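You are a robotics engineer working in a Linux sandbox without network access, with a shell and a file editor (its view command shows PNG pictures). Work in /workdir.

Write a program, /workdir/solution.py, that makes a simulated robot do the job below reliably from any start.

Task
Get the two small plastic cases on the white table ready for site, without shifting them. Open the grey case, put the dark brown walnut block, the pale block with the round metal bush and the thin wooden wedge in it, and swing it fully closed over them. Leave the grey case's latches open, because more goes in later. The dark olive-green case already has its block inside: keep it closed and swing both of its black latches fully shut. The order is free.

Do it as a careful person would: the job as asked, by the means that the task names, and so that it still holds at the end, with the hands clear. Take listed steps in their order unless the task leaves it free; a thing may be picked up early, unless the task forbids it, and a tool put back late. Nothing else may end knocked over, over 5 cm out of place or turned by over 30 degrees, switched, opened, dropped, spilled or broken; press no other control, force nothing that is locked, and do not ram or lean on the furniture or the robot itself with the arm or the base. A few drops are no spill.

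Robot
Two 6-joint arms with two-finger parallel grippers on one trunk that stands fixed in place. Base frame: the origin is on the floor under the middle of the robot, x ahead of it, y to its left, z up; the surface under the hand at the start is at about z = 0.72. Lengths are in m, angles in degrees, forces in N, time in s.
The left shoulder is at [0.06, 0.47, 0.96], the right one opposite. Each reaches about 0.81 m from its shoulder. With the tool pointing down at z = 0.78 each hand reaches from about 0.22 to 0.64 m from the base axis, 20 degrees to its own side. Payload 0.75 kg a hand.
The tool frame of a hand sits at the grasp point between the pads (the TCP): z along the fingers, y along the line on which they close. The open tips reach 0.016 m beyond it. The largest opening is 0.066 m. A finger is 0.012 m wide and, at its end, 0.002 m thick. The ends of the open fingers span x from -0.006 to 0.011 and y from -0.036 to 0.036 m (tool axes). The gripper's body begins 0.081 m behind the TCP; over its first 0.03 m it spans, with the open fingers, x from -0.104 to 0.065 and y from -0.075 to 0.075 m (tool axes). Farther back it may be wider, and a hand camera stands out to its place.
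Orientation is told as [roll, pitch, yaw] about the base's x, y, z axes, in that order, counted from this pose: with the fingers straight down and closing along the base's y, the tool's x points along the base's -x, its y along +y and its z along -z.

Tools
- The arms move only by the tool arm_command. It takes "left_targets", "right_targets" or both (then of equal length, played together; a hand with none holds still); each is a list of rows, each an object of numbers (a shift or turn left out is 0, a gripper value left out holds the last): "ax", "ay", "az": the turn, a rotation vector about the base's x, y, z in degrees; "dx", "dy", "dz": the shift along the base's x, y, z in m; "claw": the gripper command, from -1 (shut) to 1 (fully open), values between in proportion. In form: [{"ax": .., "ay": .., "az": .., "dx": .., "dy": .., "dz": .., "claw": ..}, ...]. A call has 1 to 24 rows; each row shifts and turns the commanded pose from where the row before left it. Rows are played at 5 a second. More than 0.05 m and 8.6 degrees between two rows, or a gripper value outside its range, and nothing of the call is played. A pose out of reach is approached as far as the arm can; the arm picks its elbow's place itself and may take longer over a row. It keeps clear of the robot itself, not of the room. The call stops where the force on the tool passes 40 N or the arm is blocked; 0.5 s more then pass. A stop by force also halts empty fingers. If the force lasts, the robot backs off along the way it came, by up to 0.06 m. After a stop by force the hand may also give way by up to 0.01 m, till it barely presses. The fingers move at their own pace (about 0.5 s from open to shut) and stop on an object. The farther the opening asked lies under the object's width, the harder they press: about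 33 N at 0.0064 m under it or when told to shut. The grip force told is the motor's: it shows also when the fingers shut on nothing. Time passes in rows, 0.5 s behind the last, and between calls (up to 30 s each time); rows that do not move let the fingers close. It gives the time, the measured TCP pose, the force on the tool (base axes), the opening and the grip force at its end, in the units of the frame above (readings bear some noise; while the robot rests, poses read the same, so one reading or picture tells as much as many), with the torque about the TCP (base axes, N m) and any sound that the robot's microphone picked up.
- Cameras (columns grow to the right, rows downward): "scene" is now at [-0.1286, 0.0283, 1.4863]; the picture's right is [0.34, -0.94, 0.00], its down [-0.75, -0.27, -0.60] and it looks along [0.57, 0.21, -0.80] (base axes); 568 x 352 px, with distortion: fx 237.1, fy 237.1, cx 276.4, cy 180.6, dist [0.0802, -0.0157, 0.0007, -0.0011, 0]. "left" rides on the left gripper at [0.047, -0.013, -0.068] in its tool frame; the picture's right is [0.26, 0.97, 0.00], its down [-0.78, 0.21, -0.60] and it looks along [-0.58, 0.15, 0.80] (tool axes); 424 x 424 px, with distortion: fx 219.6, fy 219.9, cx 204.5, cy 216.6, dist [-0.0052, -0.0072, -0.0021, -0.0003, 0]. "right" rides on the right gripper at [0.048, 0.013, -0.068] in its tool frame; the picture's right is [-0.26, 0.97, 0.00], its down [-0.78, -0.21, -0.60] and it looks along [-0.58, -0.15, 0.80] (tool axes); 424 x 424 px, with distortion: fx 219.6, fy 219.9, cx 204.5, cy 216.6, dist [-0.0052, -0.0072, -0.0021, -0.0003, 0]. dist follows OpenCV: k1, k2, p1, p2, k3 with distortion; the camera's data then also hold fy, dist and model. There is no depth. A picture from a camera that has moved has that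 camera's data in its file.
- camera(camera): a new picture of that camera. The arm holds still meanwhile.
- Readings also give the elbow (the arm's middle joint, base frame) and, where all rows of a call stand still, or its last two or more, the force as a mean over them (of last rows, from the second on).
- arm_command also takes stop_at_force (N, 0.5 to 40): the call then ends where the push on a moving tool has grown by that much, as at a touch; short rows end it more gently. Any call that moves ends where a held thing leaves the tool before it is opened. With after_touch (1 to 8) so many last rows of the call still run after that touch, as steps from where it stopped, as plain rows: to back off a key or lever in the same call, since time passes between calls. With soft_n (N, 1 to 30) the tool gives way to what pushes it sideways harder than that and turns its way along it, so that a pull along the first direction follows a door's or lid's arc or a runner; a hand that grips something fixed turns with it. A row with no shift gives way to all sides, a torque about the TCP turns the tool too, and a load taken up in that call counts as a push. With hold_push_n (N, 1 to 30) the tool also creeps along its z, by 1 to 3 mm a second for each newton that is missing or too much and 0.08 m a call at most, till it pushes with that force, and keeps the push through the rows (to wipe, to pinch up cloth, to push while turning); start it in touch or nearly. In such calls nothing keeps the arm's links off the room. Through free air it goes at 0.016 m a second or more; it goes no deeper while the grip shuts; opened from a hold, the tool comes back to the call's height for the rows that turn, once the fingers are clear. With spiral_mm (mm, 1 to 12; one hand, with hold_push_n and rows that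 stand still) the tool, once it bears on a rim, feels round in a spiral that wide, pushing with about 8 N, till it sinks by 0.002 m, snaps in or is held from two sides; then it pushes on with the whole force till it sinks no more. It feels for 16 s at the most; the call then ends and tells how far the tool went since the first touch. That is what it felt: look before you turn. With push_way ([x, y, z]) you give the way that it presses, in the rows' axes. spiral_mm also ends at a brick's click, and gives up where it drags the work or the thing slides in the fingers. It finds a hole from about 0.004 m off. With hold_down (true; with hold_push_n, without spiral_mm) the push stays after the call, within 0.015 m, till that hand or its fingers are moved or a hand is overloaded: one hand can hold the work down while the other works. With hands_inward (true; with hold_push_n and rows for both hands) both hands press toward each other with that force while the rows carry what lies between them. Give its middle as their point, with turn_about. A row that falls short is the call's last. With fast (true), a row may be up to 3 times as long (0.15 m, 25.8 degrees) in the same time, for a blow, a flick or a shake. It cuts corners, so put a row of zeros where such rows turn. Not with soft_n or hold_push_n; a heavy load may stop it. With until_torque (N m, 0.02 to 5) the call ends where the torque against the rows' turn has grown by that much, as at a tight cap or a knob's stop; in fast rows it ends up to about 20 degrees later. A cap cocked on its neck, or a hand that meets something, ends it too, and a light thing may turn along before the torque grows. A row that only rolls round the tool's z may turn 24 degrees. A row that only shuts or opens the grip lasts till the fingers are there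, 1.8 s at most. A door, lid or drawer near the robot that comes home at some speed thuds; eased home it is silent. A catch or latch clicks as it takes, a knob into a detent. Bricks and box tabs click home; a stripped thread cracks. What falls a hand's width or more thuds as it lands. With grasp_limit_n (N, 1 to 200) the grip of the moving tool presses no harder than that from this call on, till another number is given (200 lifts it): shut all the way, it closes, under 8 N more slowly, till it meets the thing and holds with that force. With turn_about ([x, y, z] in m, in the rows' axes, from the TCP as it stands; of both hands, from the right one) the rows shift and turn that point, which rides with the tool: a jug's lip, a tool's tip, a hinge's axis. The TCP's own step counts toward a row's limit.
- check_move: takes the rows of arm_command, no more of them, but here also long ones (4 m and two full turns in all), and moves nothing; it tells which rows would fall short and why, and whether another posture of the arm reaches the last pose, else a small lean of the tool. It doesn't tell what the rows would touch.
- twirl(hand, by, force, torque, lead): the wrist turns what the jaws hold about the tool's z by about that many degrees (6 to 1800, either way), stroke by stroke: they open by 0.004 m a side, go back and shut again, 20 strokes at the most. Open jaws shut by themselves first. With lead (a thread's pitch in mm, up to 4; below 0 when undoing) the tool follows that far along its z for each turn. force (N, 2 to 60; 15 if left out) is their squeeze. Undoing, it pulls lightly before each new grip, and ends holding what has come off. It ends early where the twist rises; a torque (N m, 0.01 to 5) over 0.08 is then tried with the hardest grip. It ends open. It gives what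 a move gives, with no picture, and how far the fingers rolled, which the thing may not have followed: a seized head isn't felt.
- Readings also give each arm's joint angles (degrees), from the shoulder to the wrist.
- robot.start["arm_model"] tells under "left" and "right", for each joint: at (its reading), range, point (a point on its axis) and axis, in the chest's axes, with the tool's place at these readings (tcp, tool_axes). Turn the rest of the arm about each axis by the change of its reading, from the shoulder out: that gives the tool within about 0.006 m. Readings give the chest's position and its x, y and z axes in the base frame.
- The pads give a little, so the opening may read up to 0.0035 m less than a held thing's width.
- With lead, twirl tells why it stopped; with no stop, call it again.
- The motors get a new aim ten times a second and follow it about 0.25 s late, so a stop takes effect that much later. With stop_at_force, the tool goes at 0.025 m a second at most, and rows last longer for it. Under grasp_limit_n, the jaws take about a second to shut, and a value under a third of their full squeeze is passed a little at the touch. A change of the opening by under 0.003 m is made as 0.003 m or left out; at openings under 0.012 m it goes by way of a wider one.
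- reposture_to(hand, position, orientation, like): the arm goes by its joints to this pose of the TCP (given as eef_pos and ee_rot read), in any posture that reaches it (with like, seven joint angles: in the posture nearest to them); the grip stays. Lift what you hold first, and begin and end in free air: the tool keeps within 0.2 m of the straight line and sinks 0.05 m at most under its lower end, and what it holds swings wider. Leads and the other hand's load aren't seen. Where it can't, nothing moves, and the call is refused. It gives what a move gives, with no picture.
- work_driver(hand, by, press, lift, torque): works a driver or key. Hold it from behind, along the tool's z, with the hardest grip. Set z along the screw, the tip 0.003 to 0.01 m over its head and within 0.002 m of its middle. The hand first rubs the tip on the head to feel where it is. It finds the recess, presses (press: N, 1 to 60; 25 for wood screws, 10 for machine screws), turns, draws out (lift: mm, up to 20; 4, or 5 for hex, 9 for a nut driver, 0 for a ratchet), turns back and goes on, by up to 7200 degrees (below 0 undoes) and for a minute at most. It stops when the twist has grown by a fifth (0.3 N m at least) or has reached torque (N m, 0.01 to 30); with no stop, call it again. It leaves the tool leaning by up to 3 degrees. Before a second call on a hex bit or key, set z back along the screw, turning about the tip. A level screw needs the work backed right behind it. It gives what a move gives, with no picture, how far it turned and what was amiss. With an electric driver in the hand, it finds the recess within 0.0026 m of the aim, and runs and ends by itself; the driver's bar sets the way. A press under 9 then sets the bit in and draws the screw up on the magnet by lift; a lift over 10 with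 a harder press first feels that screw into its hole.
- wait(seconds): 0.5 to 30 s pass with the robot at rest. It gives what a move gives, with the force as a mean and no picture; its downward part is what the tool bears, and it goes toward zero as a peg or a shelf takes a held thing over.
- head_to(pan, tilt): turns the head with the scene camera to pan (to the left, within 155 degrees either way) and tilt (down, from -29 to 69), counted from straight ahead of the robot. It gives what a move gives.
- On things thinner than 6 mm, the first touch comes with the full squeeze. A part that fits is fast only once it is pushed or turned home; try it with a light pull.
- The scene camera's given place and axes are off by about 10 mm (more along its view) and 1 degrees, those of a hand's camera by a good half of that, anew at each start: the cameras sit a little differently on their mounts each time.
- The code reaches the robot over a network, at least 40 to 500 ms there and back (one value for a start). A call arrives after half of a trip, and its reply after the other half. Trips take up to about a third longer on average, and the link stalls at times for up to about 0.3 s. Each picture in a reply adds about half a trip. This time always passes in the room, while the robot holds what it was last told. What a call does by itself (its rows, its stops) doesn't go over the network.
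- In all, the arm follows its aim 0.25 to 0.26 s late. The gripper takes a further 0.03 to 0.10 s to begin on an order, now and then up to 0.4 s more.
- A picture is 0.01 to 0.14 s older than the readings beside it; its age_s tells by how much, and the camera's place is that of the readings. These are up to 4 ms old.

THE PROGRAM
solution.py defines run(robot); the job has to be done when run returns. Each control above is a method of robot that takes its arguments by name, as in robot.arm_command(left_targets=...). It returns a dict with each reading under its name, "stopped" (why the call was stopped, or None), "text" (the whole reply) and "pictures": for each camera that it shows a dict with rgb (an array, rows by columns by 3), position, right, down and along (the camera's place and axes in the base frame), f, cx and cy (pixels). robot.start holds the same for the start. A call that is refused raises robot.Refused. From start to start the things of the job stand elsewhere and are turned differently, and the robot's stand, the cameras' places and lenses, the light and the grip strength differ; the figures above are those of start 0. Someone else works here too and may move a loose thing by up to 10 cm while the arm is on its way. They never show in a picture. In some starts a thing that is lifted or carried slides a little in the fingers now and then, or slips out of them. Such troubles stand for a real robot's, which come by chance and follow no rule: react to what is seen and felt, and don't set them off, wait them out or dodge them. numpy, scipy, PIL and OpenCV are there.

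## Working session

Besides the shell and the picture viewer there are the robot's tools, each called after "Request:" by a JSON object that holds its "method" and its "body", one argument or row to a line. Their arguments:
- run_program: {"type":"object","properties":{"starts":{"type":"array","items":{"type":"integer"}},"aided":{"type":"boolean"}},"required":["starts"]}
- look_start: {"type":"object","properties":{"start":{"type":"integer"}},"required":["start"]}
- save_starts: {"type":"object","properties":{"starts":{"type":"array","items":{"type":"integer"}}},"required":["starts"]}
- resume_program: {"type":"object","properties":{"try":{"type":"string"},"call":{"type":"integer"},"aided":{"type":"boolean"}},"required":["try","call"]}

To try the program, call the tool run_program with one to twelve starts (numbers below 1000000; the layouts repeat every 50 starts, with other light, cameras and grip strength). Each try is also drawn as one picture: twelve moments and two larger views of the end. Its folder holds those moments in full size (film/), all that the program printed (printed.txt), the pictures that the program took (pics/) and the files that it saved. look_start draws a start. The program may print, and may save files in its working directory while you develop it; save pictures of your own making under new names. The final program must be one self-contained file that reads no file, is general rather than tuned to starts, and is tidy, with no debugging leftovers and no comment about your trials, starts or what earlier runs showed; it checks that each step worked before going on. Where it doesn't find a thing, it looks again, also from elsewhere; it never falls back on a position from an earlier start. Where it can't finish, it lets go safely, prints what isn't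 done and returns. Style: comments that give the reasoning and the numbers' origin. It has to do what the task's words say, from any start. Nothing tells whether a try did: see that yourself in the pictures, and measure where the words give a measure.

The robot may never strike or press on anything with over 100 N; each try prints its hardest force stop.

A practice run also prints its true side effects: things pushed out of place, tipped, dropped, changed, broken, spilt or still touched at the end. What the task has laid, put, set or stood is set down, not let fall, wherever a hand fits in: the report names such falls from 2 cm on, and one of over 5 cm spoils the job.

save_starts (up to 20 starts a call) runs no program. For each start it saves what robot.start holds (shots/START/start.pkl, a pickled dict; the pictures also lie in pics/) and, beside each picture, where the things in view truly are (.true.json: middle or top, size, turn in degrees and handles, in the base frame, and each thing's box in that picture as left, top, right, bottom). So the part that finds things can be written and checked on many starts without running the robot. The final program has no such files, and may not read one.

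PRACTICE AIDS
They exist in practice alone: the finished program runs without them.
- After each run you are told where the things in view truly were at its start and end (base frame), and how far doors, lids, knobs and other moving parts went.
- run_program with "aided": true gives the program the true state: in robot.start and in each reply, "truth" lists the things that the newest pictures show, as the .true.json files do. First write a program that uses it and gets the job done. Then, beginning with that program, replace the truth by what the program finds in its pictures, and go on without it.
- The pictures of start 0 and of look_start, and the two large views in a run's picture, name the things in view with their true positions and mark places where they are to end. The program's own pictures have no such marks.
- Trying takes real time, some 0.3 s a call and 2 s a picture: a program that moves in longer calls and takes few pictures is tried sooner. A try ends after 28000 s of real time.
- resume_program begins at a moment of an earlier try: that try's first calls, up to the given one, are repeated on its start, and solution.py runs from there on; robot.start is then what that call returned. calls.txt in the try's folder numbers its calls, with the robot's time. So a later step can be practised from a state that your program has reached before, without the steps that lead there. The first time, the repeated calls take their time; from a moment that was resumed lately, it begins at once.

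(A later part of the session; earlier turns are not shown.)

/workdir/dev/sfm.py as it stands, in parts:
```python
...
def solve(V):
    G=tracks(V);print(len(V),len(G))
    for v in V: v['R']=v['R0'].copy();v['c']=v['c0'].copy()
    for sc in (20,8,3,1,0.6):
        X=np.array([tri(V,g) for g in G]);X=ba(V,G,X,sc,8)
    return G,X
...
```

View /workdir/dev/m1.png

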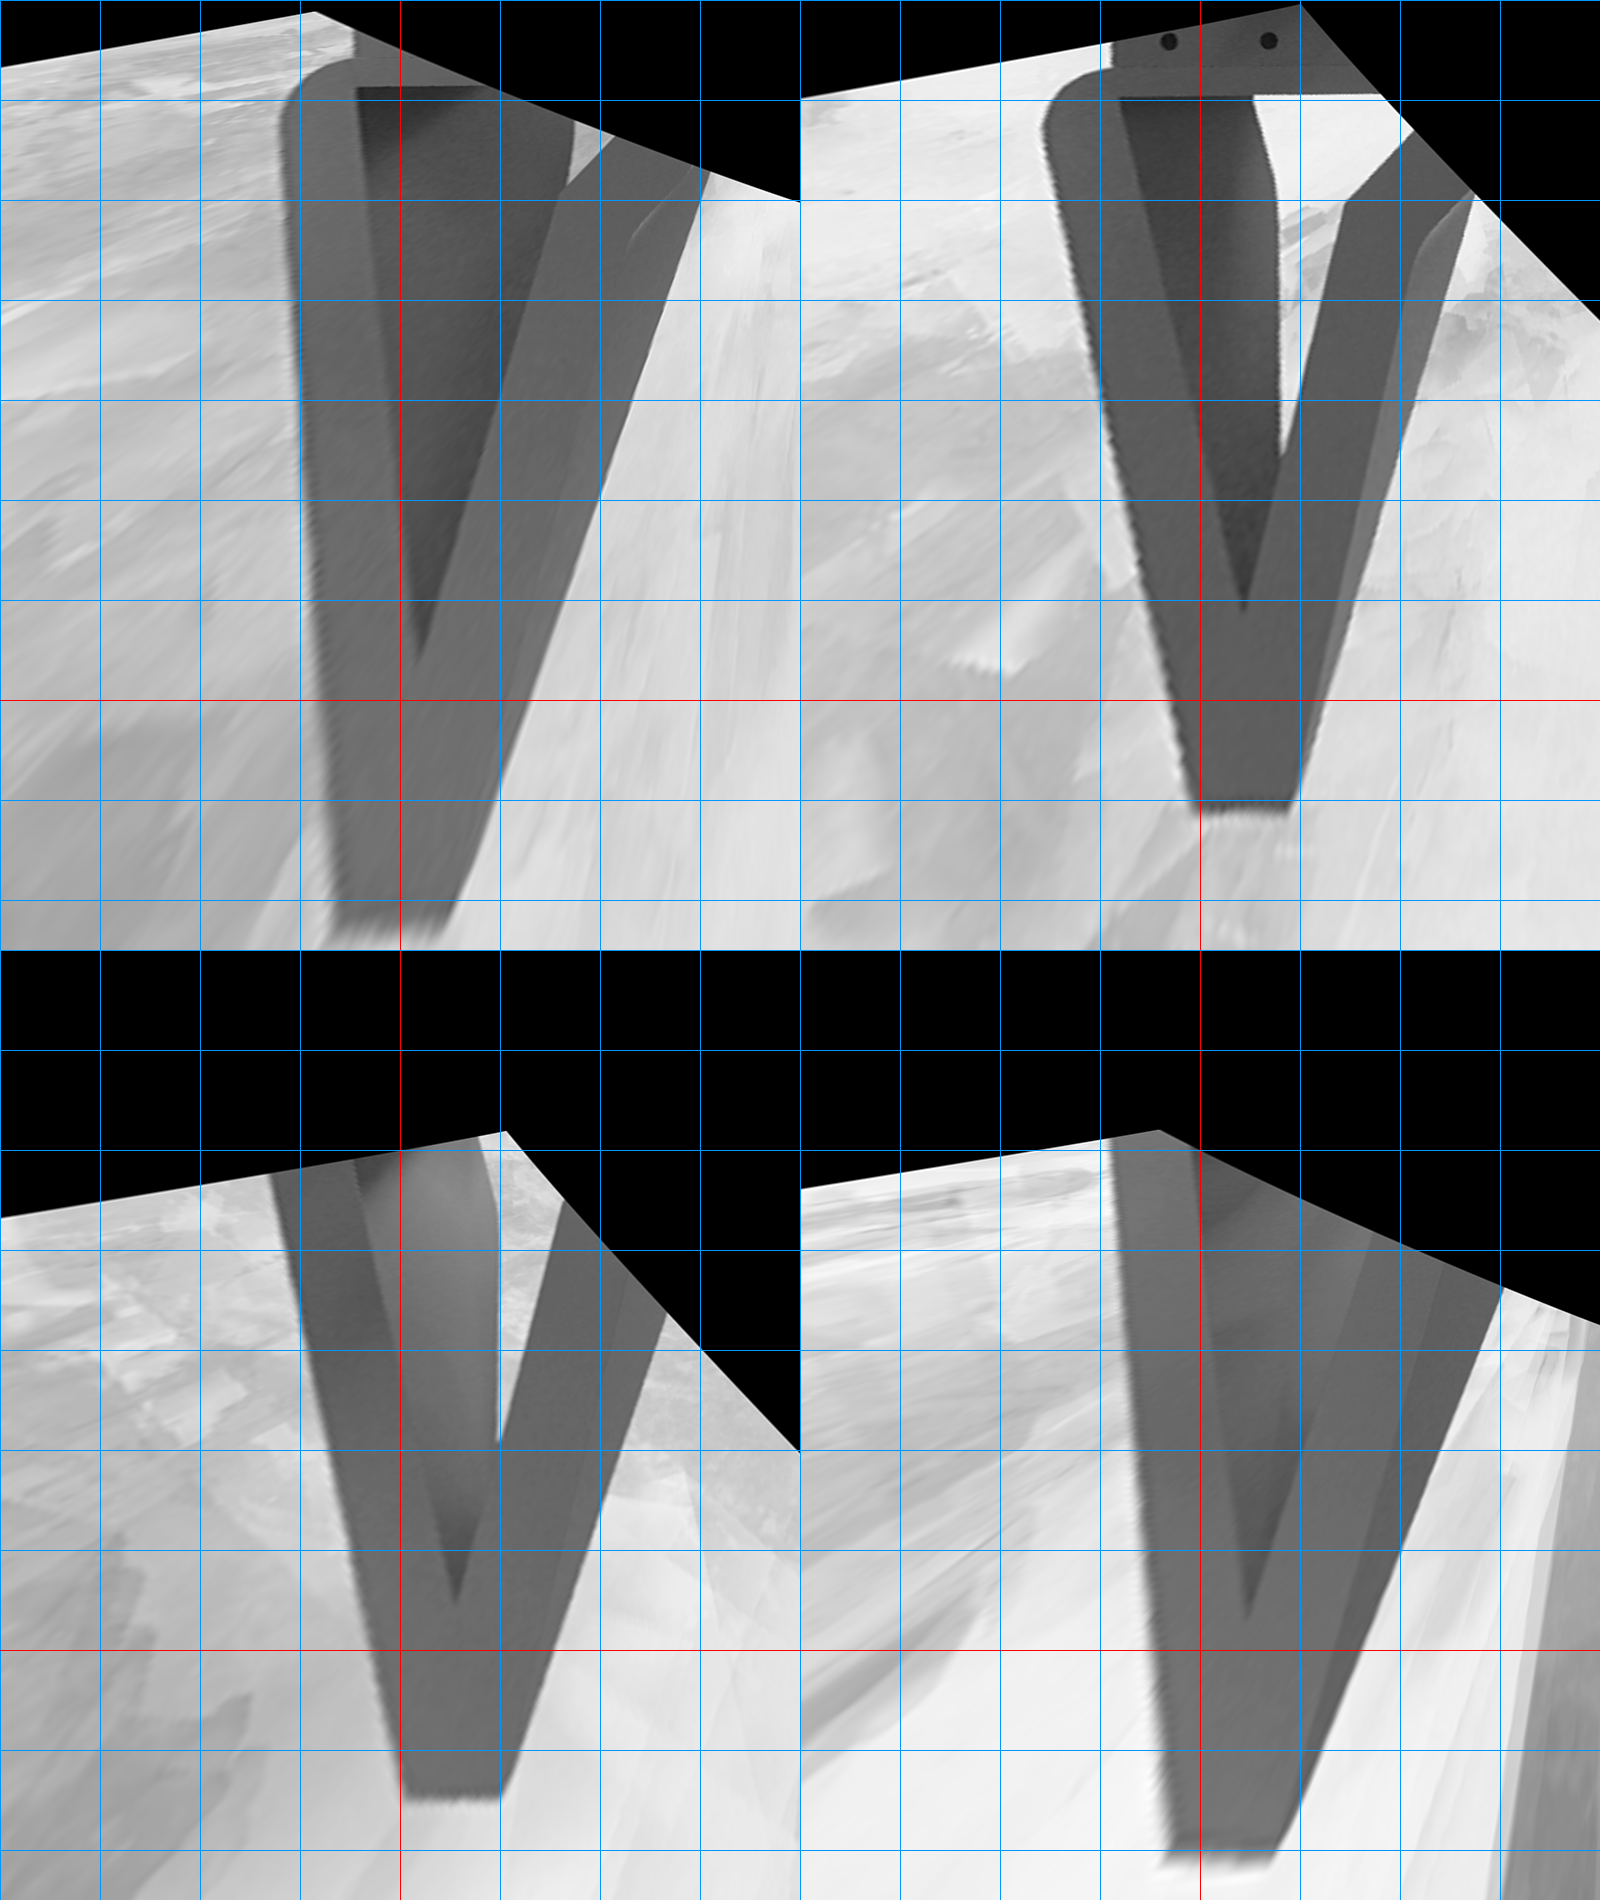

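```bash
cd /workdir; mkdir -p src; cat > src/10_arm.py <<'E'
import itertools

import cv2
import numpy as np
from scipy.spatial.transform import Rotation

UP = np.array([0.0, 0.0, 1.0])
TOOL_DOWN = np.diag([-1.0, 1.0, -1.0])      # the tool's axes at roll = pitch = yaw = 0
FULL_GAP = 0.066


class Trouble(Exception):
    """A step that did not work; the text says what was seen."""


def turn(vector):
    """Rotation matrix of a rotation vector in radians."""
    return cv2.Rodrigues(np.asarray(vector, float))[0]


def turn_between(a, b):
    """Rotation vector, in radians, that takes the axes a to the axes b."""
    return Rotation.from_matrix(b @ a.T).as_rotvec()


def about(axis, degrees):
    return turn(np.eye(3)["xyz".index(axis)] * np.radians(degrees))


def tool_axes(roll=0.0, pitch=0.0, yaw=0.0):
    return about("z", yaw) @ about("y", pitch) @ about("x", roll) @ TOOL_DOWN


def unit(v):
    return v / np.maximum(np.linalg.norm(v, axis=-1, keepdims=True), 1e-12)


def cross(a, b):
    """np.cross, without its overhead on small arrays."""
    return a[..., [1, 2, 0]] * b[..., [2, 0, 1]] - a[..., [2, 0, 1]] * b[..., [1, 2, 0]]


# ---------------------------------------------------------------- the arms

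class Arm:
    """One arm, worked in true poses.

    The motors' readings differ from the true joint angles by fixed offsets, and the hand's
    camera sits off its nominal mount. Both are found by calibrate(); from then on every pose
    that goes in or out of this class is a true one.
    """

    JOINTS = [0, 1, 3, 4, 5, 6]             # the third entry of the readings is no joint

    def __init__(self, robot, side):
        self.robot, self.side = robot, side
        start = robot.start
        model = start["arm_model"][side]
        chest, chest_axes = np.array(start["chest position"]), np.array(start["chest axes"])
        self.at = np.radians(model["at"])[self.JOINTS]
        self.limits = np.radians(model["range"])[self.JOINTS]
        self.points = chest + np.array(model["point"])[self.JOINTS] @ chest_axes
        self.axes = unit(np.array(model["axis"])[self.JOINTS] @ chest_axes)
        self.tcp = chest + np.array(model["tcp"]) @ chest_axes
        self.tool = Rotation.from_matrix((np.array(model["tool_axes"]) @ chest_axes).T).as_matrix()
        self.offsets = np.zeros(6)
        self.note(start)
        self.command = self.read
        place, axes = camera_pose(start["pictures"][side])
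        self.nominal_mount = (self.read[1].T @ (place - self.read[0]), self.read[1].T @ axes)
        self.mount = self.nominal_mount

    def forward(self, q):
        """Tool place and axes, and each joint's point and axis, at the joint angles q."""
        axes, shift, points, ways = np.eye(3), np.zeros(3), [], []
        for point, axis, angle in zip(self.points, self.axes, q - self.at):
            points.append(axes @ point + shift)
            ways.append(axes @ axis)
            axes = axes @ turn(axis * angle)
            shift = points[-1] - axes @ point
        return axes @ self.tcp + shift, axes @ self.tool, np.array(points), np.array(ways)

    def inverse(self, place, axes, q):
        """Joint angles near q for a tool pose (damped Newton steps), and whether they reach it."""
        q = q.copy()
        for _ in range(40):
            p, r, points, ways = self.forward(q)
            error = np.r_[place - p, 0.2 * turn_between(r, axes)]
            if np.abs(error).max() < 1e-5:
                return q, True
            jacobian = np.r_[cross(ways, p - points).T, 0.2 * ways.T]
            step = np.linalg.solve(jacobian.T @ jacobian + 1e-6 * np.eye(6), jacobian.T @ error)
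            q += step * min(1.0, 0.3 / np.abs(step).max())
        return q, False

    def note(self, reply):
        """Take the readings of a reply."""
        self.reply = reply
        self.read = (np.array(reply[self.side + "_eef_pos"]), tool_axes(*reply[self.side + "_ee_rot"]))
        rounded = np.radians(reply[self.side + "_joint angles"])[self.JOINTS]
        self.q = self.polish(*self.read, rounded)
        self.gap = reply[self.side + "_finger_gap"]
        self.force = np.array(reply[self.side + "_wrist_force"])

    def polish(self, place, axes, q):
        """The angles are told to 0.1 degree only; the pose is finer, except near a singularity."""
        finer, reached = self.inverse(place, axes, q)
        return finer if reached and np.abs(finer - q).max() < 0.1 else q

    @property
    def pose(self):
        return self.forward(self.q + self.offsets)[:2]
E
cat > dev/collect.py <<'E'
def camera_pose(picture):
    axes = np.array([picture["right"], picture["down"], picture["along"]]).T
    return np.array(picture["position"], float), Rotation.from_matrix(axes).as_matrix()
import pickle
def go(arm,p,R,claw=1):
    p=np.array(p,float); p0,Ra=arm.command
    rv=np.degrees(turn_between(Ra,R)); d=p-p0
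    n=int(max(1,np.ceil(np.linalg.norm(d)/0.04),np.ceil(np.linalg.norm(rv)/7.5)))
    rows=[dict(zip(['dx','dy','dz','ax','ay','az'],map(float,np.r_[d,rv]/n)),claw=claw) for _ in range(n)]+[{}]*3
    o=arm.robot.arm_command(**{arm.side+'_targets':rows}); arm.note(o); arm.command=(p,R)
    print(arm.side,p,((arm.read[0]-p)*1000).round(1),np.degrees(arm.q).round(),o['stopped'])
LV=[([0.33,0.25,1.00],(0,15,-15)),([0.44,0.25,0.96],(0,25,-15)),([0.44,0.36,0.96],(0,12,-50)),([0.32,0.36,1.05],(-15,5,-30)),([0.27,0.28,0.93],(0,-12,0)),([0.30,0.14,0.97],(12,5,15)),([0.38,0.12,0.96],(15,5,45)),([0.33,0.12,1.04],(0,12,-20)),([0.30,0.36,1.02],(0,10,0))]
RV=[([0.33,-0.09,1.02],(0,12,15)),([0.40,-0.12,0.97],(0,18,15)),([0.42,-0.24,0.98],(0,12,50)),([0.32,-0.24,1.07],(15,5,30)),([0.26,-0.12,0.95],(0,-12,0)),([0.28,-0.02,0.99],(-5,5,-15)),([0.34,0.0,0.98],(8,-5,-40)),([0.30,-0.32,1.02],(0,10,20))]
def run(robot):
    L=Arm(robot,'left');R=Arm(robot,'right');log=[]
    go(R,[0.30,-0.32,1.05],tool_axes(0,10,20))
    for a,V in((L,LV),(R,RV)):
        for p,r in V:
            go(a,p,tool_axes(*r)); o=robot.camera(camera=a.side); log.append((a.side,a.reply,o['pictures'][a.side]))
    o=robot.camera(camera='scene'); log.append(('scene',None,o['pictures']['scene']))
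    pickle.dump((robot.start,log),open('log.pkl','wb'))
E
cat src/10_arm.py dev/collect.py > solution.py
```

```text
(no output)
```

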